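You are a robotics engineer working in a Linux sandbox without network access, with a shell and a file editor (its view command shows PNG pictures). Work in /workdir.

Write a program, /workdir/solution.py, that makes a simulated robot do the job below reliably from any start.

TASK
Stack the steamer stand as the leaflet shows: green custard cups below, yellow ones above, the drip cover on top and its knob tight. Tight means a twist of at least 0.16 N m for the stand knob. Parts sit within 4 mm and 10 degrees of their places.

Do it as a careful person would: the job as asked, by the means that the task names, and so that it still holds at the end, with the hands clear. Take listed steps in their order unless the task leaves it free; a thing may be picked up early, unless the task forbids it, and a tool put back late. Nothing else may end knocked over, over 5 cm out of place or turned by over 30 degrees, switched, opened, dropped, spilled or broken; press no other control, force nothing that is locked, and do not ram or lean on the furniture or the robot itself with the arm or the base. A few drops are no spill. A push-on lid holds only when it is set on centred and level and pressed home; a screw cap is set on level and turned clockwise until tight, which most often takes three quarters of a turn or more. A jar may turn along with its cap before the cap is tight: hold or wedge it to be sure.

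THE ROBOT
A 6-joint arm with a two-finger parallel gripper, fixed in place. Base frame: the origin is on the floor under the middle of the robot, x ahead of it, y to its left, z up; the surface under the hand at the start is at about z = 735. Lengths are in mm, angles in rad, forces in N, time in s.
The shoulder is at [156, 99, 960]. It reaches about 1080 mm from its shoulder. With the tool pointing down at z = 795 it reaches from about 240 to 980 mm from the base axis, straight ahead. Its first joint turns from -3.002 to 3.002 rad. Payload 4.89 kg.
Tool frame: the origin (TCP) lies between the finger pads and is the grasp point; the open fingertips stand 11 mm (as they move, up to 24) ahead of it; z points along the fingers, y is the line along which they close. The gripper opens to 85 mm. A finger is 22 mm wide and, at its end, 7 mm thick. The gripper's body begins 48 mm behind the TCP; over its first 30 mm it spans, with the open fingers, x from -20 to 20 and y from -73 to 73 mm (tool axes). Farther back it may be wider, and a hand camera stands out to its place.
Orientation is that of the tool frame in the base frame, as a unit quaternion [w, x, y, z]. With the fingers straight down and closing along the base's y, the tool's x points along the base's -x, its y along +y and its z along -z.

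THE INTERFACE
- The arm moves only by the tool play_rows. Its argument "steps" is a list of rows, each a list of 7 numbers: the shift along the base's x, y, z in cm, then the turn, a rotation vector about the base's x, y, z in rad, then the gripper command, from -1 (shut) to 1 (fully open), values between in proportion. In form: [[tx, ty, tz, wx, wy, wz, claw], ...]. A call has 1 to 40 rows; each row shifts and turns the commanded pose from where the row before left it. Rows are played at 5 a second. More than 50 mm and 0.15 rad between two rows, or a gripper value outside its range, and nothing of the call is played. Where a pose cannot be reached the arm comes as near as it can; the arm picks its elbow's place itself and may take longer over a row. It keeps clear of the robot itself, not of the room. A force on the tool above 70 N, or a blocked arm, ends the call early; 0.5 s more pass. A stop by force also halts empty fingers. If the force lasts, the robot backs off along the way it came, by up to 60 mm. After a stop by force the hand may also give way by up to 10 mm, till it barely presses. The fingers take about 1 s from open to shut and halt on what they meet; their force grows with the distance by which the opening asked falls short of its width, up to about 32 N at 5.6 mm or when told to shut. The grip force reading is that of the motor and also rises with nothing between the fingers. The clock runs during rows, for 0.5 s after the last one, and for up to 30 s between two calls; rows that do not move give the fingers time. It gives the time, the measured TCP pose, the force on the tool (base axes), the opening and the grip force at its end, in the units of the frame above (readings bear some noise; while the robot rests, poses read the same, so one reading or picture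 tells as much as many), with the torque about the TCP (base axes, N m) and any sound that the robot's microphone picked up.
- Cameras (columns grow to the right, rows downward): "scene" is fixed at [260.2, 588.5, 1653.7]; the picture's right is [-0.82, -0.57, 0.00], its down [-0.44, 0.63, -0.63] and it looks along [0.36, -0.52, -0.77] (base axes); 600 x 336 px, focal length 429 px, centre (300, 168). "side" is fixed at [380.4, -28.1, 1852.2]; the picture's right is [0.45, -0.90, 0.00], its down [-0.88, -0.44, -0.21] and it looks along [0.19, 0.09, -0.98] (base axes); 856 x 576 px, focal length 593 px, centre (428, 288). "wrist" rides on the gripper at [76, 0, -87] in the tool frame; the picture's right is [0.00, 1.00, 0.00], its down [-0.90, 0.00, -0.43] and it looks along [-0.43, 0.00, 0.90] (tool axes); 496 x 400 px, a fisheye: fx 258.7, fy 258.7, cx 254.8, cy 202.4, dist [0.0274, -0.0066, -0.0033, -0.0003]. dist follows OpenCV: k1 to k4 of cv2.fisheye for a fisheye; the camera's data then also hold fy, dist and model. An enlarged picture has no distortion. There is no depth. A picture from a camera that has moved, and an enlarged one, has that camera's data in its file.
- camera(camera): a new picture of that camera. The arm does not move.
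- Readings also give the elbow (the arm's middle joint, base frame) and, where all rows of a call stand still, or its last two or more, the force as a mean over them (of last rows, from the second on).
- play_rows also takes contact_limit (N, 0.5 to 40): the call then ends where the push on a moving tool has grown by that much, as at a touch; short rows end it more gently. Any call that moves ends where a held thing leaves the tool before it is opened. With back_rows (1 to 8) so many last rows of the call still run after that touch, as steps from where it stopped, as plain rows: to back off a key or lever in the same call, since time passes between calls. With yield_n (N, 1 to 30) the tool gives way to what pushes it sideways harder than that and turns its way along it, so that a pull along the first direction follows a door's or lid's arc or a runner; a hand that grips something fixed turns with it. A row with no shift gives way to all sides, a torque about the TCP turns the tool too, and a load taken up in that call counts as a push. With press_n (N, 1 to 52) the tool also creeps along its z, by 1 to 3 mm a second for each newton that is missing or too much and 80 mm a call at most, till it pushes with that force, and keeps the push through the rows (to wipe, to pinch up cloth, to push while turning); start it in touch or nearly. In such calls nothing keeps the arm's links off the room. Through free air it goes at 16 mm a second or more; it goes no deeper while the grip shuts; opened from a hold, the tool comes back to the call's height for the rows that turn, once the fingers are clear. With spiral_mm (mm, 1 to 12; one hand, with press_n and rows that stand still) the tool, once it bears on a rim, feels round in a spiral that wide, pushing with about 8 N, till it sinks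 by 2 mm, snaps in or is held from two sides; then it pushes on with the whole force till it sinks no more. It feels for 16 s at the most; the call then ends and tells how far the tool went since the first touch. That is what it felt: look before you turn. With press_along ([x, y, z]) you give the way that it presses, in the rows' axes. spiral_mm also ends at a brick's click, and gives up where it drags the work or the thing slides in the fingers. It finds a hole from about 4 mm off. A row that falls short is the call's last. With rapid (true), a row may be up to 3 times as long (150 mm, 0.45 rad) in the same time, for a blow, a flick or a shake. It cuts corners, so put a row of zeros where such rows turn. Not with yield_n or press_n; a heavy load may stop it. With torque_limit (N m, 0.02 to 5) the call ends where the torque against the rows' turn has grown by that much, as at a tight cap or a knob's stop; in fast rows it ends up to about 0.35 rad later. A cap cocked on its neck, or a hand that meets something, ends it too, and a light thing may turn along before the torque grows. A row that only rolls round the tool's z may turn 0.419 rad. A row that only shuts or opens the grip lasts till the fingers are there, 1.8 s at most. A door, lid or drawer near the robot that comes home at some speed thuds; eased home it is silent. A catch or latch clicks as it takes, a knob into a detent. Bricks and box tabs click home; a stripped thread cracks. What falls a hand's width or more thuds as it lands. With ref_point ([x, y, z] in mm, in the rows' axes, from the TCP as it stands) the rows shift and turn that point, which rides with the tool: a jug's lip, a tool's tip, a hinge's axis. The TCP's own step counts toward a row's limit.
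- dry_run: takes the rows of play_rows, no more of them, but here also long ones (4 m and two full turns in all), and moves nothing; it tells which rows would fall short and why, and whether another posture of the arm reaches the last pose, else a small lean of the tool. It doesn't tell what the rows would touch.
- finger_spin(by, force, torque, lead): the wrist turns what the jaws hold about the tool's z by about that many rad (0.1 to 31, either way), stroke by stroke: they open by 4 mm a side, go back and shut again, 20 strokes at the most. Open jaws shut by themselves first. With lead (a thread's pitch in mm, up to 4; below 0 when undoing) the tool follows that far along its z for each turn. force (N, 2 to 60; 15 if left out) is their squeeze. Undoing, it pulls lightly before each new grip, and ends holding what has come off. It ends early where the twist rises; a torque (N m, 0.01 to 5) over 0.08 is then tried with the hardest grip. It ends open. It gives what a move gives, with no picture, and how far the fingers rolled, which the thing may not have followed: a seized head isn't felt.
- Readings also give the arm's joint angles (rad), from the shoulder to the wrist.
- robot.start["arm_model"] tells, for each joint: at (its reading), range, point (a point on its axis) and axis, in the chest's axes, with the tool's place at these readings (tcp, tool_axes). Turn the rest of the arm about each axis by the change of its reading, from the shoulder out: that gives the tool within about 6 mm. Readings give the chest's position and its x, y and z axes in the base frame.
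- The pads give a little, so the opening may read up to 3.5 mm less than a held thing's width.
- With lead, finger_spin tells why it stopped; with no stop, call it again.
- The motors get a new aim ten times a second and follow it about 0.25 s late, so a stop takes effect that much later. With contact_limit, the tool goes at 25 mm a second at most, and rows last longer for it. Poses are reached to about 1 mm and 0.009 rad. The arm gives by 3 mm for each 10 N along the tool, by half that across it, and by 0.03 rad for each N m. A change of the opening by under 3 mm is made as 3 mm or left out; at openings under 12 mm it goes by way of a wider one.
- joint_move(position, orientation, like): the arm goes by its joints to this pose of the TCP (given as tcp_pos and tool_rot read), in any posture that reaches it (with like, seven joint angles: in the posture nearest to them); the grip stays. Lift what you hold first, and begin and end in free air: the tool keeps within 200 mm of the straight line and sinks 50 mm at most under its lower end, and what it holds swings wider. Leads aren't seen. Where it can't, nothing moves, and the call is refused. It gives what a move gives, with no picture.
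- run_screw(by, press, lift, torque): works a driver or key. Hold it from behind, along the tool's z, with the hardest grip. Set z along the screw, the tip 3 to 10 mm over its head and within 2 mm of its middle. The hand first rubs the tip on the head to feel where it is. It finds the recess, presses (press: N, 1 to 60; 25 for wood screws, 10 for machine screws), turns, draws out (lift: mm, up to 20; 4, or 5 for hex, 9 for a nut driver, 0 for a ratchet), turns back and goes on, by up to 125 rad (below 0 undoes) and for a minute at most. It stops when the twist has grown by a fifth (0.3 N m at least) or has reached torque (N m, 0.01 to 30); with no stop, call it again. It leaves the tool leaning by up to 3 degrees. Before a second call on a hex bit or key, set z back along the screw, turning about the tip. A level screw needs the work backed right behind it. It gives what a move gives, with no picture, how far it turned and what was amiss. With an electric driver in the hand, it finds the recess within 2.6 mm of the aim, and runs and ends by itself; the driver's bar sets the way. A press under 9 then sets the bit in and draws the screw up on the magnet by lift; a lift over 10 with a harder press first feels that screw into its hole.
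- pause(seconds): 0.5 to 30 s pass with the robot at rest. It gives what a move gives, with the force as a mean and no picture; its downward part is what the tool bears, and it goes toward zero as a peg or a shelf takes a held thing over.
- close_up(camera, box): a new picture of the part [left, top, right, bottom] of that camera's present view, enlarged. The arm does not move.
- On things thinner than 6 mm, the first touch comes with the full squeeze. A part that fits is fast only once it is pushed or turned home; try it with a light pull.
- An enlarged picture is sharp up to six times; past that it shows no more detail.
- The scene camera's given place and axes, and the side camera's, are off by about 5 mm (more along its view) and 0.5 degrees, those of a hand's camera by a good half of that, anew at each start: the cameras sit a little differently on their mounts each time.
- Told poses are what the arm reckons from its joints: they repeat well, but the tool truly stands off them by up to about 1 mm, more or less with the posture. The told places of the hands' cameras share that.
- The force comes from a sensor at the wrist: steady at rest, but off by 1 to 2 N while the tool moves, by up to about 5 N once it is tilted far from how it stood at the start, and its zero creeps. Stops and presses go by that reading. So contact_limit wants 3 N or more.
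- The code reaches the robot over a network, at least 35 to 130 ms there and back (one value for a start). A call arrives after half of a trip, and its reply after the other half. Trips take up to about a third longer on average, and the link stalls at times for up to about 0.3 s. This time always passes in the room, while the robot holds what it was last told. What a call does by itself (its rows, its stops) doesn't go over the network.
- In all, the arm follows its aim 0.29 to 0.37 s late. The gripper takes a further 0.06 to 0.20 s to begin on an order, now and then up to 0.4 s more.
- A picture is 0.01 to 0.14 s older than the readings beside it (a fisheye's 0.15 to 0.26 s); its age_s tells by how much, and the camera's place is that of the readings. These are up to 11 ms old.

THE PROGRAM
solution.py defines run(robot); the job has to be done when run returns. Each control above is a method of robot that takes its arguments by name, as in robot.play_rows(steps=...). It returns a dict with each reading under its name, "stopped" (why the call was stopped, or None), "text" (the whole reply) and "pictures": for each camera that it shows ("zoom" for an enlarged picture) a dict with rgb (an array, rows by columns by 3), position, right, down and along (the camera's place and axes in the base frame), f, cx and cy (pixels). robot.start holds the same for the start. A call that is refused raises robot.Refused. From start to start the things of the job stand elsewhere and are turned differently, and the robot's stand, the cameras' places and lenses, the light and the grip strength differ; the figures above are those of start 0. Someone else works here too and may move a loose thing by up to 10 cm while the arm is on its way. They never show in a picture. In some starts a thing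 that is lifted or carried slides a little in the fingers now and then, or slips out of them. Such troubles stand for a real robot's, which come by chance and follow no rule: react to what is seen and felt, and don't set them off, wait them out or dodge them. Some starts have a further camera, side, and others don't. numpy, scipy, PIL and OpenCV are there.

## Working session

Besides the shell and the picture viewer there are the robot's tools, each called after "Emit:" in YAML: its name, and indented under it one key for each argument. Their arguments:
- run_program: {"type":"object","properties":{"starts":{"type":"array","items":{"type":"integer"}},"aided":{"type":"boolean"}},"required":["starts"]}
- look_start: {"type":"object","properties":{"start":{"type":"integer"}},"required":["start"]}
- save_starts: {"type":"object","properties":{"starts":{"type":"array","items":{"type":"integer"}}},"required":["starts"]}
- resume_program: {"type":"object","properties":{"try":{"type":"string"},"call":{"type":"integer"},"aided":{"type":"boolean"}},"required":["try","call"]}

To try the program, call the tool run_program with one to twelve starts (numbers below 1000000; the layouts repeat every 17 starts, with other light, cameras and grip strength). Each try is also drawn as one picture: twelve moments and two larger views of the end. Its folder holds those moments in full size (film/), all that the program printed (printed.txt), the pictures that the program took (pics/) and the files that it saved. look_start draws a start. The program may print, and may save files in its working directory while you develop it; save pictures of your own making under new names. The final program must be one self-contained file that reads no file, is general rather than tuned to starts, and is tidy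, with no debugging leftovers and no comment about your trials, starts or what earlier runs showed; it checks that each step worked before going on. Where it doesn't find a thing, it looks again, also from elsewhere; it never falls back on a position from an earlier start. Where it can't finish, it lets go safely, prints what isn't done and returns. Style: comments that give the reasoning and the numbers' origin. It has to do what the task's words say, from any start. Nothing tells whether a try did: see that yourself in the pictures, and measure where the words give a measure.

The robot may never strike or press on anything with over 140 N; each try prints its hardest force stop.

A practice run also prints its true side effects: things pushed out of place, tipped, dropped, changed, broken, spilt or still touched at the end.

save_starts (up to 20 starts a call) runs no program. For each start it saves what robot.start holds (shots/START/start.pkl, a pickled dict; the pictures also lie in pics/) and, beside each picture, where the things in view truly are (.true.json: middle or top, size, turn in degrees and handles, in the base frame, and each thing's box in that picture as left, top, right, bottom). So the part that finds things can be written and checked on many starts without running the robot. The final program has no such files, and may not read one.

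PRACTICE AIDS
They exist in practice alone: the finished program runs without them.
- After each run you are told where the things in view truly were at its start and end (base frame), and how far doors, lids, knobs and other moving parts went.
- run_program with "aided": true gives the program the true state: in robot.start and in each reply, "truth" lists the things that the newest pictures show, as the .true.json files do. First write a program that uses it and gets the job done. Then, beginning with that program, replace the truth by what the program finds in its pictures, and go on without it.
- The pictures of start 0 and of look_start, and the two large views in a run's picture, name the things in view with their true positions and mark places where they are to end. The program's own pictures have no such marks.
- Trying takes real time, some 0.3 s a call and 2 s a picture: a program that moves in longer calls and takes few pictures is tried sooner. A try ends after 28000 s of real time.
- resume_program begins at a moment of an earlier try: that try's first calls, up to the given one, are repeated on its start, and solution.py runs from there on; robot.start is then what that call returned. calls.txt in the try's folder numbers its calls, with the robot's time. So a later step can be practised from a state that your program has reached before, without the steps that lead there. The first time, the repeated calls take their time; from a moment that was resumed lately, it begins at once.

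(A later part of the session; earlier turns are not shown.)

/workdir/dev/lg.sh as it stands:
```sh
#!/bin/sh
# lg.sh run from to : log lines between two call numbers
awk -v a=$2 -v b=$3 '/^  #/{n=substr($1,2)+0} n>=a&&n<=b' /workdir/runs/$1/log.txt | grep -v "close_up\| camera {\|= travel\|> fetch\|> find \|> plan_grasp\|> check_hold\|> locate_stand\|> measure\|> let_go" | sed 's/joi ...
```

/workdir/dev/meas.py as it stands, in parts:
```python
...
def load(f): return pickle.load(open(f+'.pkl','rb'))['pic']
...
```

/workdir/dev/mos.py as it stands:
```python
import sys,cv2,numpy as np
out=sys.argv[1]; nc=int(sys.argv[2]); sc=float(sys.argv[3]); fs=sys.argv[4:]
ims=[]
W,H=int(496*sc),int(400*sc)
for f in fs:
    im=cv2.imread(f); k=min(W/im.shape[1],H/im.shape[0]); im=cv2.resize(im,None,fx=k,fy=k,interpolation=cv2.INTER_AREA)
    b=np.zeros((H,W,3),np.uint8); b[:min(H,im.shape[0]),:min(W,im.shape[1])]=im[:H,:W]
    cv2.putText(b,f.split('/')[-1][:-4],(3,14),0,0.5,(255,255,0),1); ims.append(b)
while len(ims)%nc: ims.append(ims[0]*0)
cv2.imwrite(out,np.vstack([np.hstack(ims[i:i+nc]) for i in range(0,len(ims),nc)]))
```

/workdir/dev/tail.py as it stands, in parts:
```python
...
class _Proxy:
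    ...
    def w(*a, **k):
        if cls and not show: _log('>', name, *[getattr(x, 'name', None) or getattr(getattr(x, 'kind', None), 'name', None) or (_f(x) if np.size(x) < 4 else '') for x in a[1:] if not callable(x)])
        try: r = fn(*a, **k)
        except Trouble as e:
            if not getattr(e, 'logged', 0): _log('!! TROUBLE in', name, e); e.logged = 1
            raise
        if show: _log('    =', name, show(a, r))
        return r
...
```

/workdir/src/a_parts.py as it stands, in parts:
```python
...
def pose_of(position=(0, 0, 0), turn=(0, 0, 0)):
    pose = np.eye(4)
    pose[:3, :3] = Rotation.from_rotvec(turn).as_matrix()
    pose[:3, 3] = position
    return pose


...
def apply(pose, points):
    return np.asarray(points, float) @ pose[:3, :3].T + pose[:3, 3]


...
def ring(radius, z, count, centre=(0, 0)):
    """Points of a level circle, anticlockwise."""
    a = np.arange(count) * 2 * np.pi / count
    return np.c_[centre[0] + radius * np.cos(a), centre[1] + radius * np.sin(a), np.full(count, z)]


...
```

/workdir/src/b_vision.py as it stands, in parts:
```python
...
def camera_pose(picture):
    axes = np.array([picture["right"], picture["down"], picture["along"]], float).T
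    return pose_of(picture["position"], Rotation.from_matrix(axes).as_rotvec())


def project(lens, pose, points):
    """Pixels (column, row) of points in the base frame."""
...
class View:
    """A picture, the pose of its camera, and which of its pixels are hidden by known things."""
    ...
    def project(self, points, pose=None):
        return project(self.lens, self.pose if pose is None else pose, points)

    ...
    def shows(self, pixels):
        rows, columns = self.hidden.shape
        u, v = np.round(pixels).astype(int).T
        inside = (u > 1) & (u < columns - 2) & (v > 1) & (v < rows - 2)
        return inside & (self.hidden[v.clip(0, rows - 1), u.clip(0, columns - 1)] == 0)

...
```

```bash
cd /workdir && dev/lg.sh 008_start3 143 185 260
```

```text
    fit confirm green cup q=0.65 n=78 [548.3,451.7,755.8] yaw 44.9 tilt 1.8 d_tool [-0.0,0.1,0.7] [-0.0,-0.0,0.0] TRUE green custar [549.0,453.0,772.0] yaw 84.0 tilt 2 z [756.0,788.0]
== STEP 5 call 143 real 289
> step green cup 23.0
> pick_up green cup
> survey 0.0
  #144 22  t=274 [551.8,87.8,1074.6] F [0.6,0.7,-0.1] M [-0.08,0.09,-0.01] op 61.9 0.1 j6 -0.201 (3s) 
    = take_in 10: ct(276,372) dc(755,344) *gc(582,165) *k(741,55) *ls(467,267) ss(891,257) yc(77,441) yc(302,739) *yc(426,208) *yc(533,120)
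  #146 17  t=278 [417.3,350.3,1075.2] F [0.1,0.5,0.9] M [-0.05,-0.01,0.01] op 61.9 0.0 j6 -0.201 (3s) 
    = take_in 10: *ct(271,367) dc(755,344) *gc(583,162) k(741,55) *ls(468,267) ss(891,257) yc(302,739) *yc(82,437) *yc(429,204) *yc(534,118)
  #148 17  t=283 [156.1,491.2,1075.2] F [0.7,1.1,0.3] M [-0.13,0.08,0.0] op 61.9 0.1 j6 -0.199 (3s) 
    = take_in 10: *ct(271,370) dc(755,344) gc(583,162) k(741,55) *ls(466,269) ss(891,257) yc(534,118) *yc(301,740) *yc(82,437) *yc(429,206)
  #150 11  t=286 [112.0,697.6,1075.2] F [0.9,0.7,-0.7] M [-0.05,0.1,-0.01] op 61.9 0.0 j6 -0.213 (2s) 
    = take_in 10: ct(271,370) dc(755,344) gc(583,162) k(741,55) ls(466,269) ss(891,257) yc(534,118) yc(82,437) yc(429,206) *yc(303,739)
  #152 18  t=291 [428.6,595.5,1075.0] F [0.0,1.6,-0.8] M [-0.19,-0.02,-0.07] op 61.9 0.0 j6 -0.216 (3s) 
    = take_in 10: ct(271,370) dc(755,344) gc(583,162) k(741,55) ls(466,269) ss(891,257) yc(534,118) yc(82,437) yc(429,206) *yc(300,739)
  #154 18  t=296 [661.3,357.6,1075.2] F [0.3,1.2,-0.6] M [-0.15,0.03,-0.06] op 61.9 0.0 j6 -0.213 (3s) 
    = take_in 10: ct(271,370) *dc(757,341) gc(583,162) *k(742,57) ls(466,269) *ss(892,260) yc(534,118) yc(82,437) yc(429,206) yc(300,739)
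  #156 18  t=300 [759.4,39.6,1074.1] F [-0.3,1.7,0.2] M [-0.21,-0.02,-0.1] op 61.9 0.0 j6 -0.209 (3s) 
    = take_in 10: ct(271,370) *dc(757,340) gc(583,162) *k(742,55) ls(466,269) *ss(890,257) yc(534,118) yc(82,437) yc(429,206) yc(300,739)
> look_at [583.0,162.3]
  #158 13  t=304 [553.5,153.2,940.6] F [0.2,1.1,-0.2] M [-0.15,0.02,0.0] op 61.9 0.0 j6 -0.194 (2s) 
    = take_in 10: ct(271,370) dc(757,340) *gc(584,164) k(742,55) *ls(467,267) ss(890,257) yc(82,437) yc(300,739) *yc(426,207) *yc(534,118)
  #160 2  t=306 [553.6,153.2,940.7] F [0.2,0.9,0.0] M [-0.11,0.02,0.01] op 61.9 0.1 j6 -0.194 (1s) 
  #161 7  t=308 [584.0,164.5,827.5] F [0.5,0.4,0.4] M [-0.05,0.07,0.02] op 61.9 0.0 j6 -0.202 (1s) 
    fit measure green cup q=0.62 n=74 [580.5,163.4,734.6] yaw 0.0 tilt 0.0 d_tool [3.1,0.1,0.4] [-0.0,-0.0,-0.0] TRUE green custar [581.0,163.0,750.0] yaw 118.0 tilt 0 z [735.0,765.0]
!! TROUBLE in measure the green cup isn't as it was seen
> pick_up green cup
> look_at [583.5,164.0]
  #163 7  t=310 [554.8,154.7,940.1] F [0.4,1.2,-0.3] M [-0.15,0.05,0.0] op 61.9 0.1 j6 -0.197 (1s) 
    = take_in 10: ct(271,370) dc(757,340) *gc(583,164) k(742,55) *ls(467,266) ss(890,257) yc(82,437) yc(300,739) *yc(425,207) *yc(534,118)
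  #165 2  t=311 [554.8,154.7,940.1] F [0.1,1.3,-0.5] M [-0.17,0.02,0.01] op 61.9 0.2 j6 -0.197 (1s) 
  #166 7  t=314 [582.5,164.0,827.9] F [0.3,0.8,0.6] M [-0.13,0.04,0.01] op 61.9 0.1 j6 -0.199 (2s) 
    fit measure green cup q=0.65 n=78 [580.7,163.0,735.0] yaw -0.0 tilt 0.0 d_tool [2.5,-0.0,0.0] [-0.0,-0.0,0.0] TRUE green custar [581.0,163.0,750.0] yaw 118.0 tilt 0 z [735.0,765.0]
!! TROUBLE in measure the green cup isn't as it was seen
> pick_up green cup
> look_at [583.1,163.7]
  #168 7  t=316 [555.0,154.4,940.3] F [0.5,0.7,-0.5] M [-0.07,0.07,0.0] op 61.9 0.1 j6 -0.202 (1s) 
    = take_in 10: ct(271,370) dc(757,340) *gc(583,163) k(742,55) *ls(466,266) ss(890,257) yc(82,437) yc(300,739) *yc(425,207) *yc(534,118)
  #170 2  t=317 [555.0,154.5,940.2] F [0.3,0.4,-0.7] M [-0.04,0.05,0.0] op 61.9 0.0 j6 -0.202 (1s) 
  #171 7  t=319 [582.9,163.4,827.9] F [-0.1,1.0,0.0] M [-0.15,-0.02,0.02] op 61.9 0.2 j6 -0.199 (1s) 
    fit measure green cup q=0.64 n=77 [580.7,163.2,734.9] yaw -0.0 tilt 0.0 d_tool [2.2,0.3,0.1] [-0.0,-0.0,0.0] TRUE green custar [581.0,163.0,750.0] yaw 118.0 tilt 0 z [735.0,765.0]
!! TROUBLE in measure the green cup isn't as it was seen
> pick_up green cup
> look_at [582.9,163.5]
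  #173 7  t=322 [553.6,154.5,939.4] F [0.8,0.7,-0.3] M [-0.09,0.1,0.02] op 61.9 0.0 j6 -0.204 (1s) 
    = take_in 10: ct(271,370) dc(757,340) *gc(583,164) k(742,55) *ls(467,267) ss(890,257) yc(82,437) yc(300,739) *yc(426,207) *yc(534,118)
  #175 2  t=323 [553.7,154.6,939.3] F [0.8,1.1,-0.4] M [-0.15,0.11,0.01] op 61.9 0.2 j6 -0.204 (1s) 
  #176 7  t=325 [582.8,163.9,828.4] F [-0.1,0.5,0.8] M [-0.05,-0.01,0.0] op 61.9 0.1 j6 -0.195 (1s) 
    fit measure green cup q=0.62 n=74 [580.6,163.3,734.7] yaw -0.0 tilt 0.0 d_tool [2.2,0.1,0.3] [0.0,-0.0,0.0] TRUE green custar [581.0,163.0,750.0] yaw 118.0 tilt 0 z [735.0,765.0]
!! TROUBLE in measure the green cup isn't as it was seen
!! TROUBLE in step the green cup couldn't be set
END real 343
```

```bash
cd /workdir && dev/lg.sh 008_start4 123 140 260; echo; dev/lg.sh 008_start4 194 215 260
```

```text
    fit confirm green cup q=0.62 n=75 [566.9,606.8,757.1] yaw 40.4 tilt 0.3 d_tool [-1.3,-0.2,0.3] [0.0,0.0,0.0] TRUE green custar [567.0,606.0,773.0] yaw -33.0 tilt 0 z [758.0,788.0]
== STEP 4 call 123 real 246
> step green cup 23.0
> pick_up green cup
> look_at [468.1,220.4]
  #124 16  t=238 [441.1,206.2,940.6] F [1.6,0.7,0.0] M [-0.1,0.25,0.0] op 62.4 0.1 j6 -0.197 (3s) 
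    = take_in 11: ct(434,797) dc(699,512) gc(672,193) *gc(472,223) *k(447,401) *ls(489,286) ss(507,349) yc(883,462) yc(468,483) yc(349,965) yc(222,798)
  #126 2  t=239 [441.2,206.3,940.6] F [2.0,0.3,0.3] M [-0.04,0.3,0.01] op 62.4 0.0 j6 -0.199 (1s) 
  #127 7  t=241 [472.5,223.3,827.4] F [1.4,0.7,0.3] M [-0.11,0.21,0.0] op 62.4 0.0 j6 -0.19 (1s) 
    fit measure green cup q=0.88 n=105 [469.6,221.5,735.0] yaw -0.0 tilt 0.0 d_tool [3.2,0.0,0.1] [-0.0,-0.0,0.0] TRUE green custar [470.0,222.0,750.0] yaw -129.0 tilt 0 z [735.0,765.0]
  #129 2  t=242 [469.5,221.4,808.5] F [0.9,1.0,1.0] M [-0.15,0.14,0.0] op 62.4 0.1 j6 -0.202 (1s) 
  #130 8 {'contact_limit': 5.0} t=244 [469.8,221.5,773.0] F [1.6,0.1,0.5] M [0.0,0.24,0.02] op 62.4 0.0 j6 -0.206 (2s) 
  #131 2  t=247 [469.8,221.5,773.1] F [1.6,0.5,0.7] M [-0.09,0.26,0.02] op 47.7 24.5 j6 -0.208 (2s) 
  #132 5  t=248 [469.4,221.5,827.8] F [1.0,0.3,0.0] M [-0.05,0.17,0.0] op 36.8 0.1 j6 -0.194 (2s) stopped in row 5: the held thing left the tool; the commanded pose is now the measured one
!! TROUBLE in pick_up a move was stopped: stopped in row 5: the held thing left the tool; the commanded pose is now the measured one
  #133 2  t=250 [469.3,221.4,827.7] F [0.9,0.4,-0.1] M [-0.05,0.15,0.0] op 62.4 0.1 j6 -0.194 (1s) 
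  #134 2  t=251 [469.3,221.4,827.7] F [0.6,0.0,-0.2] M [-0.01,0.11,0.0] op 85.1 0.0 j6 -0.194 (1s) 
    = take_in 11: ct(434,797) dc(699,512) gc(672,193) *gc(469,223) k(447,401) *ls(489,286) ss(507,349) yc(883,462) yc(468,483) yc(349,965) yc(222,798)
> pick_up green cup
> look_at [468.8,223.2]
  #136 7  t=254 [442.8,208.7,940.2] F [1.7,0.4,0.4] M [-0.05,0.27,0.01] op 85.1 0.0 j6 -0.202 (1s) 
    = take_in 11: ct(434,797) dc(699,512) gc(672,193) *gc(468,223) *k(447,401) *ls(489,286) *ss(508,346) yc(883,462) yc(468,483) yc(349,965) yc(222,798)
  #138 2  t=256 [442.9,208.7,940.1] F [1.9,0.3,0.7] M [-0.03,0.29,0.0] op 62.4 0.1 j6 -0.202 (1s) 
  #139 7  t=258 [468.2,223.4,827.7] F [0.7,1.5,0.6] M [-0.22,0.13,0.01] op 62.4 0.0 j6 -0.199 (2s) 
    fit measure green cup q=0.89 n=107 [465.5,221.9,734.6] yaw -0.0 tilt 0.0 d_tool [3.3,-0.2,0.5] [0.0,-0.0,0.0] TRUE green custar [466.0,222.0,750.0] yaw -129.0 tilt 0 z [735.0,765.0]

    fit confirm long spacer q=1.00 n=72 [570.3,655.4,786.6] yaw 52.1 tilt 0.0 d_tool [0.4,0.3,0.5] [-0.0,0.0,-0.0] TRUE long spacer [571.0,655.0,802.0] yaw 150.0 tilt 0 z [787.0,817.0]
== STEP 7 call 194 real 372
> step cup tier 82.0
> pick_up cup tier
> survey 0.0
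  #195 25  t=349 [107.7,497.2,1074.4] F [1.9,0.5,-0.6] M [-0.07,0.29,0.01] op 36.5 0.0 j6 -0.206 (4s) 
    = take_in 7: dc(699,512) *k(446,403) ss(508,346) yc(883,462) yc(468,483) yc(349,965) yc(222,798)
  #197 17  t=354 [381.1,383.7,1075.2] F [0.9,-0.2,0.5] M [0.01,0.13,0.01] op 36.5 0.1 j6 -0.201 (3s) 
    = take_in 7: dc(699,512) *k(450,402) *ss(509,349) yc(883,462) yc(349,965) yc(222,798) *yc(467,486)
  #199 17  t=358 [540.4,135.3,1075.2] F [1.9,0.7,0.2] M [-0.12,0.3,0.0] op 36.5 0.0 j6 -0.201 (3s) 
    = take_in 7: dc(699,512) *k(449,400) *ss(509,346) yc(883,462) yc(349,965) yc(222,798) *yc(464,486)
  #201 11  t=362 [751.8,107.7,1075.1] F [1.6,1.7,-0.8] M [-0.24,0.23,-0.08] op 36.5 0.1 j6 -0.211 (2s) 
    = take_in 7: dc(699,512) k(449,400) ss(509,346) yc(883,462) yc(349,965) yc(222,798) yc(464,486)
  #203 18  t=366 [623.2,415.3,1074.9] F [2.0,1.8,-0.8] M [-0.23,0.27,-0.02] op 36.5 0.0 j6 -0.211 (3s) 
    = take_in 8: *ct(434,795) *dc(696,517) k(449,400) ss(509,346) yc(349,965) yc(222,798) *yc(464,484) *yc(881,467)
  #205 18  t=371 [369.1,628.1,1075.5] F [1.7,0.5,-1.5] M [-0.02,0.2,0.05] op 36.5 0.1 j6 -0.216 (3s) 
    = take_in 8: *ct(435,797) dc(696,517) k(449,400) ss(509,346) yc(349,965) yc(881,467) *yc(222,799) *yc(468,483)
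  #207 18  t=376 [43.4,699.4,1075.2] F [2.7,0.5,-1.2] M [-0.04,0.36,0.12] op 36.5 0.0 j6 -0.211 (3s) 
    = take_in 8: ct(435,797) dc(696,517) k(449,400) ss(509,346) yc(349,965) yc(881,467) yc(468,483) *yc(225,799)
> look_at [435.0,797.1]
!! TROUBLE in travel no free way
> pick_up cup tier
> look_at [435.0,797.1]
!! TROUBLE in travel no free way
> pick_up cup tier
> look_at [435.0,797.1]
!! TROUBLE in travel no free way
> pick_up cup tier
> look_at [435.0,797.1]
!! TROUBLE in travel no free way
!! TROUBLE in step the cup tier couldn't be set
END real 402
```

```bash
cd /workdir && ls runs/008_start3/f1[4-7]* && python3 dev/mos.py v/m.png 3 1 runs/008_start3/f162.jpg runs/008_start3/f143.jpg runs/008_start4/f128.jpg; grep -h "fit " runs/008_start*/log.txt | awk '{k=$2" "$3" "$4; for(i=1;i<=NF;i++) if($i ~ /^q=/){q=substr($i,3)}; sub(/q=.*/,"",k); n[k]++; s[k]+=q; if(!(k in m)||q<m[k]) m[k]=q} END{for(k in n) print k, n[k], s[k]/n[k], m[k]}' | sort
```

```text
runs/008_start3/f142.jpg
runs/008_start3/f143.jpg
runs/008_start3/f162.jpg
runs/008_start3/f167.jpg
runs/008_start3/f172.jpg
runs/008_start3/f177.jpg
calibrate cup tier 24 0.945417 0.92
check_hold cup tier 20 0.8345 0.69
check_hold drip cover 8 0.86625 0.77
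check_hold green cup 72 0.750417 0.41
check_hold knob  8 0.98375 0.96
check_hold long spacer 11 0.889091 0.85
check_hold short spacer 20 0.946 0.86
check_hold yellow cup 50 0.8156 0.56
confirm green cup 23 0.643043 0.62
confirm long spacer 5 1 1.00
confirm short spacer 10 1 1.00
confirm yellow cup 16 0.8275 0.70
fit_deck cup tier 114 0.932105 0.76
fit_deck drip cover 8 0.98125 0.92
fit_deck foot  24 1 1.00
measure cup tier 11 0.951818 0.92
measure drip cover 4 0.9725 0.93
measure green cup 33 0.780909 0.00
measure knob  4 0.9975 0.99
measure long spacer 6 1 1.00
measure short spacer 11 0.971818 0.91
measure yellow cup 18 0.984444 0.97
```

View /workdir/v/m.png

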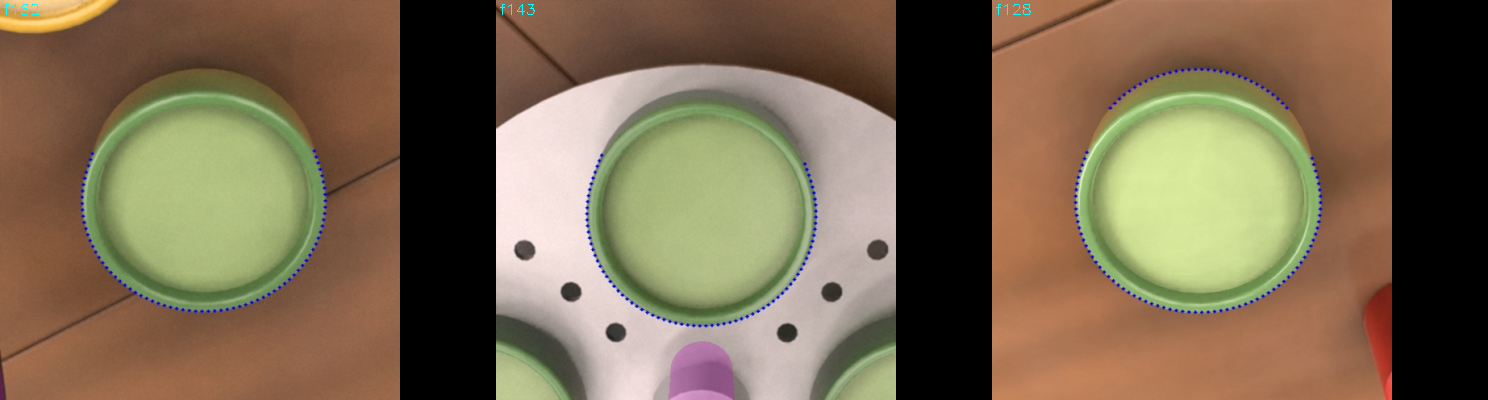

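```bash
cd /workdir && grep -n "take_in\|camera {" runs/008_start4/log.txt | sed -n 14,44p | grep -v "camera {" | cut -c1-200; echo; grep -n "take_in\|TROUBLE" runs/008_start3/log.txt | sed -n 7,18p | cut -c1-260
```

```text
30:    = take_in 16: ct(402,747) ct(271,602) dc(695,512) f(575,650) gc(323,461) gc(468,220) gc(672,193) gc(300,834) k(447,398) ls(488,283) ss(370,514) ss(507,342) yc(883,462) yc(350,962) yc(470,477) *
37:    = take_in 16: ct(271,602) *ct(399,748) *dc(699,512) *f(572,651) gc(323,461) gc(468,220) gc(672,193) gc(300,834) k(447,398) ls(488,283) ss(370,514) ss(507,342) yc(883,462) yc(350,962) yc(470,477
51:    = take_in 15: ct(399,748) *ct(270,603) dc(699,512) gc(468,220) gc(672,193) gc(300,834) *gc(328,457) *k(452,397) ls(488,283) ss(507,342) *ss(372,515) yc(883,462) yc(350,962) yc(231,797) *yc(473,
86:    = take_in 15: ct(399,748) *ct(268,604) dc(699,512) gc(468,220) gc(672,193) gc(300,834) *gc(323,463) *k(449,402) *ls(489,288) *ss(369,518) *ss(508,349) yc(883,462) yc(350,962) yc(231,797) *yc(46
131:    = take_in 14: ct(268,604) *ct(399,749) dc(699,512) gc(468,220) gc(672,193) gc(323,463) *gc(298,837) k(449,402) ls(489,288) ss(508,349) yc(883,462) yc(350,962) yc(468,484) *yc(221,798)
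152:    = take_in 14: ct(400,750) *ct(268,605) dc(699,512) gc(468,220) gc(672,193) gc(298,837) *gc(325,462) *k(447,403) ls(489,288) ss(508,349) yc(883,462) yc(350,962) yc(221,798) *yc(468,483)
197:    = take_in 13: ct(400,750) dc(699,512) gc(468,220) gc(672,193) gc(298,837) *gc(324,464) *k(449,402) *ls(489,287) *ss(507,349) yc(883,462) yc(350,962) yc(221,798) yc(468,483)
244:    = take_in 12: *ct(434,797) dc(699,512) gc(468,220) gc(672,193) *gc(300,837) k(449,402) ls(489,287) ss(507,349) yc(883,462) yc(468,483) *yc(349,965) *yc(222,798)
291:    = take_in 11: ct(434,797) dc(699,512) gc(672,193) *gc(472,223) *k(447,401) *ls(489,286) ss(507,349) yc(883,462) yc(468,483) yc(349,965) yc(222,798)
308:    = take_in 11: ct(434,797) dc(699,512) gc(672,193) *gc(469,223) k(447,401) *ls(489,286) ss(507,349) yc(883,462) yc(468,483) yc(349,965) yc(222,798)
316:    = take_in 11: ct(434,797) dc(699,512) gc(672,193) *gc(468,223) *k(447,401) *ls(489,286) *ss(508,346) yc(883,462) yc(468,483) yc(349,965) yc(222,798)
363:    = take_in 10: ct(434,797) dc(699,512) *gc(672,202) k(447,401) *ls(490,285) *ss(510,345) yc(883,462) yc(468,483) yc(349,965) yc(222,798)
410:    = take_in 8: dc(699,512) *k(448,402) *ls(490,286) *ss(508,346) yc(883,462) yc(468,483) yc(349,965) yc(222,798)
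455:    = take_in 7: dc(699,512) *k(446,403) ss(508,346) yc(883,462) yc(468,483) yc(349,965) yc(222,798)
459:    = take_in 7: dc(699,512) *k(450,402) *ss(509,349) yc(883,462) yc(349,965) yc(222,798) *yc(467,486)
463:    = take_in 7: dc(699,512) *k(449,400) *ss(509,346) yc(883,462) yc(349,965) yc(222,798) *yc(464,486)

30:    = take_in 16: ct(269,368) ct(511,623) *dc(755,344) f(546,403) gc(558,238) gc(368,500) gc(220,642) *gc(872,75) *k(740,57) ls(465,267) ss(622,158) *ss(889,260) yc(532,117) yc(80,436) yc(428,204) yc(296,739)
37:    = take_in 16: ct(269,368) ct(511,623) dc(755,344) *f(546,400) gc(220,642) gc(872,75) *gc(361,504) *gc(557,236) k(740,57) *ls(465,266) ss(889,260) *ss(624,157) yc(80,436) yc(428,204) yc(296,739) *yc(531,116)
51:    = take_in 15: ct(511,623) *ct(269,370) dc(755,344) gc(220,642) gc(872,75) gc(361,504) gc(557,236) k(740,57) ls(465,266) ss(889,260) ss(624,157) yc(296,739) yc(531,116) *yc(77,441) *yc(430,204)
86:    = take_in 15: ct(511,623) ct(269,370) dc(755,344) gc(220,642) gc(872,75) gc(361,504) *gc(556,242) k(740,57) *ls(467,267) ss(889,260) *ss(624,157) yc(296,739) yc(77,441) yc(430,204) *yc(532,118)
131:    = take_in 14: ct(269,370) *ct(515,621) dc(755,344) gc(220,642) gc(872,75) gc(361,504) gc(556,242) k(740,57) ls(467,267) ss(889,260) yc(296,739) yc(77,441) yc(430,204) yc(532,118)
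175:    = take_in 13: ct(269,370) dc(755,344) gc(220,642) gc(872,75) gc(361,504) *gc(559,240) k(740,57) *ls(467,267) ss(889,260) yc(296,739) yc(77,441) *yc(427,205) *yc(534,116)
188:!! TROUBLE in pick_up the fingers missed the green cup
196:    = take_in 12: *ct(276,372) dc(755,344) gc(872,75) *gc(224,643) *gc(368,501) k(740,57) *ls(467,268) ss(889,260) yc(296,739) yc(77,441) yc(427,205) yc(534,116)
244:    = take_in 11: ct(276,372) dc(755,344) gc(224,643) *gc(874,73) *k(741,54) ls(467,268) *ss(891,257) yc(296,739) yc(77,441) yc(427,205) yc(534,116)
291:    = take_in 10: ct(276,372) dc(755,344) *gc(227,643) k(741,54) ls(467,268) ss(891,257) yc(77,441) yc(427,205) yc(534,116) *yc(302,739)
338:    = take_in 10: ct(276,372) dc(755,344) *gc(582,165) *k(741,55) *ls(467,267) ss(891,257) yc(77,441) yc(302,739) *yc(426,208) *yc(533,120)
342:    = take_in 10: *ct(271,367) dc(755,344) *gc(583,162) k(741,55) *ls(468,267) ss(891,257) yc(302,739) *yc(82,437) *yc(429,204) *yc(534,118)
```

```bash
cd /workdir && cat > dev/last.py <<'E'
import sys,glob,pickle
for d in sys.argv[1:]:
    fs=sorted(glob.glob('runs/%s/p[0-9]*.pkl'%d))
    for f in fs[-3:]:
        t=pickle.load(open(f,'rb'))['truth']
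        print(f,[(x['name'][:10],x['centre'],x['yaw'],x['foot_top_z']) for x in t if any(k in x['name'] for k in('foot','knob','cover'))])
    print([x for x in t if 'knob' in x['name']])
E
python3 dev/last.py 008_start0 008_start1 008_start2 008_start5 | cut -c1-420
```

```text
runs/008_start0/p323.pkl [('steamer st', [419.0, 6.0, 810.0], 3.0, [735.0, 885.0]), ('drip cover', [419.0, 6.0, 859.0], -168.0, [844.0, 874.0]), ('stand knob', [419.0, 6.0, 919.0], -115.0, [904.0, 934.0])]
runs/008_start0/p324.pkl [('steamer st', [419.0, 6.0, 810.0], 3.0, [735.0, 885.0]), ('drip cover', [419.0, 6.0, 859.0], -168.0, [844.0, 874.0]), ('stand knob', [419.0, 6.0, 919.0], -115.0, [904.0, 934.0])]
runs/008_start0/p359.pkl [('steamer st', [419.0, 6.0, 810.0], 3.0, [735.0, 885.0]), ('drip cover', [419.0, 6.0, 859.0], -168.0, [844.0, 874.0]), ('stand knob', [419.0, 6.0, 889.0], -138.0, [874.0, 903.0])]
[{'name': 'stand knob', 'centre': [419.0, 6.0, 889.0], 'size': [32.0, 32.0, 29.0], 'yaw': -138.0, 'tilt': 0, 'foot_top_z': [874.0, 903.0]}]
runs/008_start1/p400.pkl [('steamer st', [672.0, 519.0, 810.0], 38.0, [735.0, 885.0]), ('drip cover', [672.0, 519.0, 859.0], -35.0, [844.0, 874.0]), ('stand knob', [672.0, 518.0, 919.0], 176.0, [904.0, 935.0])]
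runs/008_start1/p401.pkl [('steamer st', [672.0, 519.0, 810.0], 38.0, [735.0, 885.0]), ('drip cover', [672.0, 519.0, 859.0], -35.0, [844.0, 874.0]), ('stand knob', [672.0, 518.0, 919.0], 176.0, [904.0, 935.0])]
runs/008_start1/p432.pkl [('steamer st', [672.0, 519.0, 810.0], 37.0, [735.0, 885.0]), ('drip cover', [673.0, 520.0, 859.0], 45.0, [844.0, 875.0]), ('stand knob', [672.0, 519.0, 889.0], -139.0, [874.0, 903.0])]
[{'name': 'stand knob', 'centre': [672.0, 519.0, 889.0], 'size': [32.0, 32.0, 29.0], 'yaw': -139.0, 'tilt': 0, 'foot_top_z': [874.0, 903.0]}]
runs/008_start2/p320.pkl [('steamer st', [481.0, 2.0, 810.0], 104.0, [735.0, 885.0]), ('drip cover', [481.0, 3.0, 859.0], -77.0, [844.0, 874.0]), ('stand knob', [481.0, 2.0, 920.0], 75.0, [905.0, 935.0])]
runs/008_start2/p321.pkl [('steamer st', [481.0, 2.0, 810.0], 104.0, [735.0, 885.0]), ('drip cover', [481.0, 3.0, 859.0], -77.0, [844.0, 874.0]), ('stand knob', [481.0, 2.0, 920.0], 75.0, [905.0, 935.0])]
runs/008_start2/p356.pkl [('steamer st', [481.0, 2.0, 810.0], 104.0, [735.0, 885.0]), ('drip cover', [481.0, 3.0, 859.0], -77.0, [844.0, 874.0]), ('stand knob', [481.0, 2.0, 889.0], 4.0, [874.0, 903.0])]
[{'name': 'stand knob', 'centre': [481.0, 2.0, 889.0], 'size': [32.0, 32.0, 29.0], 'yaw': 4.0, 'tilt': 0, 'foot_top_z': [874.0, 903.0]}]
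runs/008_start5/p354.pkl [('steamer st', [558.0, 554.0, 810.0], -46.0, [735.0, 885.0]), ('drip cover', [558.0, 554.0, 859.0], -32.0, [844.0, 874.0]), ('stand knob', [557.0, 555.0, 920.0], -28.0, [905.0, 935.0])]
runs/008_start5/p355.pkl [('steamer st', [558.0, 554.0, 810.0], -46.0, [735.0, 885.0]), ('drip cover', [558.0, 554.0, 859.0], -32.0, [844.0, 874.0]), ('stand knob', [557.0, 555.0, 920.0], -28.0, [905.0, 935.0])]
runs/008_start5/p386.pkl [('steamer st', [558.0, 554.0, 810.0], -46.0, [735.0, 885.0]), ('drip cover', [558.0, 555.0, 859.0], 115.0, [843.0, 876.0]), ('stand knob', [558.0, 554.0, 889.0], 98.0, [875.0, 904.0])]
[{'name': 'stand knob', 'centre': [558.0, 554.0, 889.0], 'size': [32.0, 32.0, 29.0], 'yaw': 98.0, 'tilt': 0, 'foot_top_z': [875.0, 904.0]}]
```

```bash
cd /workdir && cat > solution.py <<'E'
import numpy as np
def run(robot):
    def show(tag, r):
        extra=[l for l in r['text'].split('\n') if not any(l.startswith(p) for p in ('time_s','tcp_pos','tool_rot','ft_force','moment','opening','finger_force','joint angles','elbow','chest','truth','joints allow'))]
        print(tag, r['joint angles'][-1], r['tcp_pos'][2], r['ft_force'][2], r['moment'][2], r['opening'], ' | '.join(extra)[:110])
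    c=23/42.5-1
    r=robot.play_rows(steps=[[0,0,0,0,0,0,c]]*3); show('rest',r); print(r['text'])
    r=robot.play_rows(steps=[[0,0,0,0,0,-0.2,c]]*2); show('roll',r)
    for i in range(16):
        r=robot.play_rows(steps=[[0,0,0,0,0,-0.08,c]]+[[0,0,0,0,0,0,c]]*3); show('step',r)
    p=robot.camera(camera='wrist')
    print([(x['name'][:10],x['yaw']) for x in p['truth']])
E
```

```text
(no output)
```

Emit:
resume_program:
  try: "008_start0"
  call: 354
  aided: true

```text
start 0: the program ran to its end; ended at 672 s after 19 calls; force stops 0; side effects: custard knob is still touched; picture: runs/009_start0/film.png
truly, at the start (base frame, mm): steamer stand foot middle [419.0, 6.0, 810.0], turned 3.0 degrees; short spacer middle [574.0, 12.0, 745.0], turned 64.0 degrees; cup tier middle [550.0, 185.0, 744.0], turned -90.0 degrees; green custard cup middle [751.0, 429.0, 750.0], turned 85.0 degrees; green custard cup middle [374.0, 128.0, 750.0], turned 171.0 degrees; green custard cup middle [322.0, -200.0, 750.0], turned 66.0 degrees; green custard cup middle [414.0, -261.0, 750.0], turned 9.0 degrees; long spacer middle [656.0, -46.0, 750.0], turned -2.0 degrees; cup tier middle [752.0, 164.0, 744.0], turned -19.0 degrees; yellow custard cup middle [681.0, 326.0, 750.0], turned -10.0 degrees; yellow custard cup middle [574.0, 328.0, 750.0], turned -179.0 degrees; yellow custard cup middle [668.0, -217.0, 750.0], turned -106.0 degrees; yellow custard cup middle [615.0, -317.0, 750.0], turned 46.0 degrees; short spacer middle [650.0, -145.0, 745.0], turned -53.0 degrees; drip cover middle [771.0, -50.0, 750.0], turned -173.0 degrees; stand knob middle [770.0, -302.0, 749.0], turned 90.0 degrees
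truly, at the end (base frame, mm): steamer stand foot middle [418.0, 5.0, 810.0], turned 1.0 degrees; short spacer middle [418.0, 5.0, 759.0], turned 74.0 degrees; cup tier middle [418.0, 5.0, 778.0], turned -90.0 degrees; green custard cup middle [382.0, -32.0, 773.0], turned 96.0 degrees; green custard cup middle [454.0, -30.0, 773.0], turned -20.0 degrees; green custard cup middle [382.0, 41.0, 773.0], turned 72.0 degrees; green custard cup middle [453.0, 40.0, 773.0], turned -83.0 degrees; long spacer middle [419.0, 5.0, 802.0], turned 4.0 degrees; cup tier middle [418.0, 5.0, 826.0], turned 0.0 degrees; yellow custard cup middle [382.0, -31.0, 821.0], turned 7.0 degrees; yellow custard cup middle [453.0, 40.0, 821.0], turned 16.0 degrees; yellow custard cup middle [453.0, -31.0, 821.0], turned 48.0 degrees; yellow custard cup middle [382.0, 41.0, 821.0], turned 31.0 degrees; short spacer middle [418.0, 5.0, 845.0], turned -41.0 degrees; drip cover middle [418.0, 5.0, 859.0], turned -171.0 degrees; stand knob middle [418.0, 5.0, 889.0], turned -169.0 degrees
rest -2.698 891.2 0.0 -0.02 31.5 mean force: [3.57, 2.31, -0.07]
time_s: 645.9
tcp_pos: [418.7, 5.9, 891.2]
tool_rot: [0.004, 0.92, -0.392, -0.009]
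ft_force: [3.3, 2.3, 0.0]
mean force: [3.57, 2.31, -0.07]
moment: [0.02, -0.01, -0.02]
opening: 31.5
finger_force: 31.5
joint angles: [-0.363, -0.164, 0.0, 2.407, 2.225, 1.578, -2.698]
elbow: [-2.0, 30.9, 1378.9]
joints allow a turn about the tool's z of: [5.76, -0.349]
chest position: [0.2, 0.0, 959.9]
chest axes: [[1.0, 0.0, -0.0001], [0.0, 1.0, -0.0001], [0.0001, 0.0001, 1.0]]
roll -2.3 891.1 -0.1 0.04 31.5 
step -2.22 891.1 -0.4 0.04 31.5 mean force: [3.08, 2.01, -0.12]
step -2.145 891.1 -0.1 0.03 31.5 mean force: [3.06, 1.95, -0.23]
step -2.068 891.1 0.1 0.07 31.5 mean force: [3.32, 1.49, 0.36]
step -1.986 891.1 0.2 0.1 31.5 mean force: [3.47, 1.5, 0.41]
step -1.909 891.0 -0.1 0.15 31.5 mean force: [3.48, 1.95, -0.09]
step -1.836 891.0 0.1 0.17 31.5 mean force: [3.4, 2.26, -0.07]
step -1.756 891.0 0.3 0.21 31.5 mean force: [3.79, 1.88, 0.23]
step -1.677 891.0 -0.1 0.23 31.5 mean force: [3.32, 2.19, -0.14]
step -1.6 891.0 0.3 0.3 31.5 mean force: [3.39, 2.24, -0.08]
step -1.524 891.0 -0.3 0.3 31.5 mean force: [3.2, 2.79, -0.36]
step -1.438 891.0 0.4 0.24 31.5 mean force: [2.02, 0.92, 0.42]
step -1.368 891.0 0.1 0.36 31.3 mean force: [2.29, -2.18, 0.24]
step -1.286 891.0 0.3 0.28 31.3 mean force: [0.2, -0.58, 1.47]
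step -1.21 891.0 0.2 0.32 31.3 mean force: [-0.25, -0.57, 0.96]
step -1.134 891.0 0.0 0.48 31.3 mean force: [0.66, 0.54, -0.04]
step -1.052 890.9 -0.1 0.47 31.3 mean force: [1.18, 0.06, 0.24]
[('steamer st', 1.0), ('short spac', 74.0), ('cup tier', -90.0), ('green cust', 96.0), ('green cust', -20.0), ('green cust', 72.0), ('green cust', -83.0), ('long space', 4.0), ('cup tier', 0.0), ('yellow cus', 7.0), ('yellow cus', 16.0), ('yellow cus', 48.0), ('yellow cus', 31.0), ('short spac', -41.0), ('drip cover', -171.0), ('stand knob', -169.0)]
```

```bash
cd /workdir && cat > dev/slides.py <<'E'
import sys,re,glob
for d in sorted(glob.glob('runs/%s_start*'%sys.argv[1])):
    out=[];cur=None
    for l in open(d+'/log.txt'):
        if l.startswith('> pick_up'): cur=[''.join(w[0] for w in l.split()[2:]),[]]; out.append(cur)
        m=re.search(r'fit check_hold .*d_tool \[([^\]]*)\]',l)
        if m and cur: cur[1].append(round(float(m.group(1).split(',')[2])))
        if 'left the tool' in l and l.startswith('  #') and cur: cur[1].append('OUT'+l.split()[0])
    print(d[5:], ' '.join('%s%s'%(k,str(v).replace(' ','')) for k,v in out if any(isinstance(x,str) or abs(x)>1.5 for x in v)), len(out))
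E
python3 dev/slides.py 008; python3 dev/slides.py 007;  dev/lg.sh 008_start5 297 306 240
```

```text
008_start0 gc[0,0,2] 15
008_start1 ct[0,2] dc[0,4] 20
008_start2  15
008_start3  10
008_start4 gc['OUT#132'] 13
008_start5 gc[1,6,0] ss['OUT#301'] 18
007_start0  7
007_start4 gc[1,6] gc[0,7] 8
    fit measure short spacer q=0.97 n=117 [484.1,412.2,735.1] yaw 0.0 tilt 0.0 d_tool [-0.5,0.3,-0.1] [-0.0,0.0,-0.0] TRUE short spacer [485.0,412.0,745.0] yaw -77.0 tilt 0 z [735.0,755.0]
  #298 2  t=496 [485.0,412.4,797.8] F [0.6,-0.1,1.1] M [-0.01,0.08,0.01] op 35.6 0.1 j6 -0.195 (1s) 
  #299 7 {'contact_limit': 5.0} t=498 [484.3,412.4,764.1] F [0.0,-0.4,0.4] M [0.05,-0.01,0.02] op 35.6 0.0 j6 -0.195 (1s) 
  #300 2  t=500 [484.3,412.3,764.2] F [0.1,-0.3,0.9] M [0.03,-0.01,0.02] op 22.1 28.7 j6 -0.199 (2s) 
  #301 5  t=502 [484.0,411.9,818.1] F [0.1,-0.2,-0.5] M [0.02,0.02,0.02] op 13.5 0.1 j6 -0.204 (1s) stopped in row 5: the held thing left the tool; the commanded pose is now the measured one
!! TROUBLE in pick_up a move was stopped: stopped in row 5: the held thing left the tool; the commanded pose is now the measured one
  #302 2  t=503 [484.1,412.0,817.9] F [-0.1,0.1,-0.6] M [-0.03,-0.02,0.05] op 35.6 0.0 j6 -0.204 (1s) 
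  #303 2  t=505 [484.1,412.0,817.9] F [0.1,0.1,-0.6] M [-0.02,0.01,0.04] op 84.8 0.0 j6 -0.204 (1s) 
    = take_in 3: dc(761,494) k(587,391) *ss(479,409)
> pick_up short spacer
> look_at [478.9,409.4]
  #305 7  t=507 [457.2,388.0,940.2] F [-0.3,0.3,0.3] M [-0.06,-0.03,0.0] op 84.8 0.1 j6 -0.197 (1s) 
    = take_in 3: dc(761,494) *k(587,391) *ss(478,408)
```

```bash
cd /workdir && cat > dev/moves.py <<'E'
import sys,glob,pickle,numpy as np
# parts whose true place changed while lying on the table
for d in sorted(glob.glob('runs/%s_start*'%sys.argv[1])):
    last={}
    for f in sorted(glob.glob(d+'/p[0-9]*.pkl'),key=lambda s:int(s.split('/p')[-1][:-4])):
        P=pickle.load(open(f,'rb'))
        if not P['truth']: continue
        cur=[(x['name'],np.array(x['centre']),x['yaw'],x['tilt'],x['foot_top_z'][0]) for x in P['truth']]
        for n,c,y,t,z in cur:
            if z>737: continue
            L=last.setdefault(n,[])
            if not any(np.linalg.norm(c-o[0])<3 for o in L):
                near=[o for o in L if np.linalg.norm(c-o[0])<120 and not any(n2==n and np.linalg.norm(c2-o[0])<3 for n2,c2,*_ in cur)]
                if near and int(f.split('/p')[-1][:-4])>20: print(d[5:],f.split('/')[-1],n,'from',near[-1],'to',c,y,'tilt',t)
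                L.append((c,y))
E
python3 dev/moves.py 008; dev/lg.sh 008_start5 93 100 200; python3 - <<'E'
import json,glob
f=sorted(glob.glob('/workdir/shots/0/pics/*scene*.true.json'))[0]
t=json.load(open(f)); print([x['name'] for x in (t if isinstance(t,list) else t.get('things',t))])
E
```

```text
008_start1 p109.pkl green custard cup from (array([946., 215., 750.]), -119.0) to [843. 163. 750.] -123.0 tilt 0
008_start1 p165.pkl green custard cup from (array([361., 853., 750.]), 45.0) to [332. 752. 750.] 43.0 tilt 0
008_start3 p084.pkl green custard cup from (array([557., 239., 750.]), 111.0) to [581. 163. 750.] 118.0 tilt 0
008_start4 p065.pkl cup tier from (array([400., 750., 744.]), -44.0) to [434. 797. 744.] -44.0 tilt 0
008_start4 p135.pkl green custard cup from (array([470., 222., 750.]), -129.0) to [466. 222. 750.] -129.0 tilt 0
008_start5 p097.pkl green custard cup from (array([603., 158., 750.]), 140.0) to [551. 132. 750.] 141.0 tilt 0
008_start5 p099.pkl green custard cup from (array([551., 132., 750.]), 141.0) to [525. 118. 750.] 141.0 tilt 0
008_start5 p304.pkl short spacer from (array([485., 412., 745.]), -77.0) to [479. 409. 745.] -67.0 tilt 0
  #93 37  t=187 [575.7,148.2,939.6] F [0.4,0.0,0.3] M [-0.01,0.06,0.0] op 62.9 0.1 j6 -0.197 (5s) 
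    = take_in 12: ct(499,760) dc(761,494) gc(177,472) gc(352,960) *gc(605,158) k(587,392) ls(423,475) ss(484,411) yc(765,209) yc(344,823) yc(214,760) yc(695,283)
  #95 2  t=189 [575.7,148.3,939.6] F [0.1,0.2,0.2] M [-0.04,0.02,0.0] op 62.9 0.0 j6 -0.199 (1s) 
  #96 7  t=191 [605.5,158.2,827.9] F [0.0,-0.6,1.1] M [0.05,0.0,0.0] op 62.9 0.0 j6 -0.199 (1s) 
    fit measure green cup q=0.00 n=0 [605.4,158.3,735.0] yaw -0.0 tilt 0.0 d_tool [0.0,0.0,0.0] [0.0,0.0,0.0] TRUE green custar [551.0,132.0,750.0] yaw 141.0 tilt 0 z [735.0,765.0]
!! TROUBLE in measure the green cup isn't as it was seen
> pick_up green cup
> look_at [176.9,472.4]
  #98 32  t=198 [169.2,443.3,939.9] F [0.0,0.2,0.2] M [-0.05,-0.02,-0.01] op 62.9 0.1 j6 -0.204 (4s) 
    = take_in 12: ct(499,760) dc(761,494) gc(352,960) gc(605,158) *gc(180,474) k(587,392) ls(423,475) ss(484,411) yc(765,209) yc(344,823) yc(214,760) yc(695,283)
  #100 2  t=199 [169.2,443.3,939.8] F [0.1,0.1,0.0] M [-0.02,-0.01,-0.01] op 62.9 0.0 j6 -0.204 (1s) 
['steamer stand foot', 'short spacer', 'cup tier', 'green custard cup', 'green custard cup', 'green custard cup', 'green custard cup', 'long spacer', 'cup tier', 'yellow custard cup', 'yellow custard cup', 'yellow custard cup', 'yellow custard cup', 'short spacer', 'drip cover', 'stand knob']
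```

```bash
cd /workdir && cat src/a_parts.py src/b_vision.py > /tmp/lib.py && cat > dev/col.py <<'E'
import sys,glob,pickle,re
exec(open('/tmp/lib.py').read())
for d in sorted(glob.glob('runs/%s_start*'%sys.argv[1])):
    n=0; out={'green':[],'yellow':[]}
    for l in open(d+'/log.txt'):
        if l.startswith('  #'): n=int(l.split()[0][1:])
        m=re.search(r'fit measure (green|yellow) cup q=(\S+) n=\d+ \[([^\]]*)\]',l)
        if m and float(m.group(2))>0.5:
            P=pickle.load(open(d+'/p%03d.pkl'%n,'rb')); v=View(P['pic'],camera_pose(P['pic'])@P['mount'],P['gains'])
            pose=pose_of([float(x) for x in m.group(3).split(',')])
            px=v.project(apply(pose,np.vstack([ring(r,29.5,40) for r in (21,22,23)]))); px=np.round(px[v.shows(px)]).astype(int)
            r,g,b=v.rgb[px[:,1],px[:,0]].T+4
            out[m.group(1)].append(round(float(np.median(np.log(g/r))),2))
    print(d[5:],out)
E
python3 dev/col.py 008; python3 dev/col.py 007
```

```text
008_start0 {'green': [0.24, 0.23, 0.24, 0.24], 'yellow': [-0.28, -0.28, -0.28, -0.28]}
008_start1 {'green': [0.24, 0.22, 0.24, 0.24, 0.22, 0.24], 'yellow': [-0.28, -0.28, -0.28, -0.28, -0.28, -0.28]}
008_start2 {'green': [0.23, 0.22, 0.22, 0.22], 'yellow': [-0.29, -0.29, -0.29, -0.29]}
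008_start3 {'green': [0.24, 0.24, 0.24, 0.24, 0.24, 0.24, 0.24, 0.24], 'yellow': []}
008_start4 {'green': [0.22, 0.22, 0.23, 0.22, 0.23], 'yellow': []}
008_start5 {'green': [0.22, 0.22, 0.19, 0.21, 0.22], 'yellow': [-0.25, -0.29, -0.29, -0.29]}
007_start0 {'green': [0.24, 0.24, 0.24, 0.24], 'yellow': []}
007_start4 {'green': [0.22, 0.22, 0.22, 0.22, 0.22, 0.22], 'yellow': []}
```

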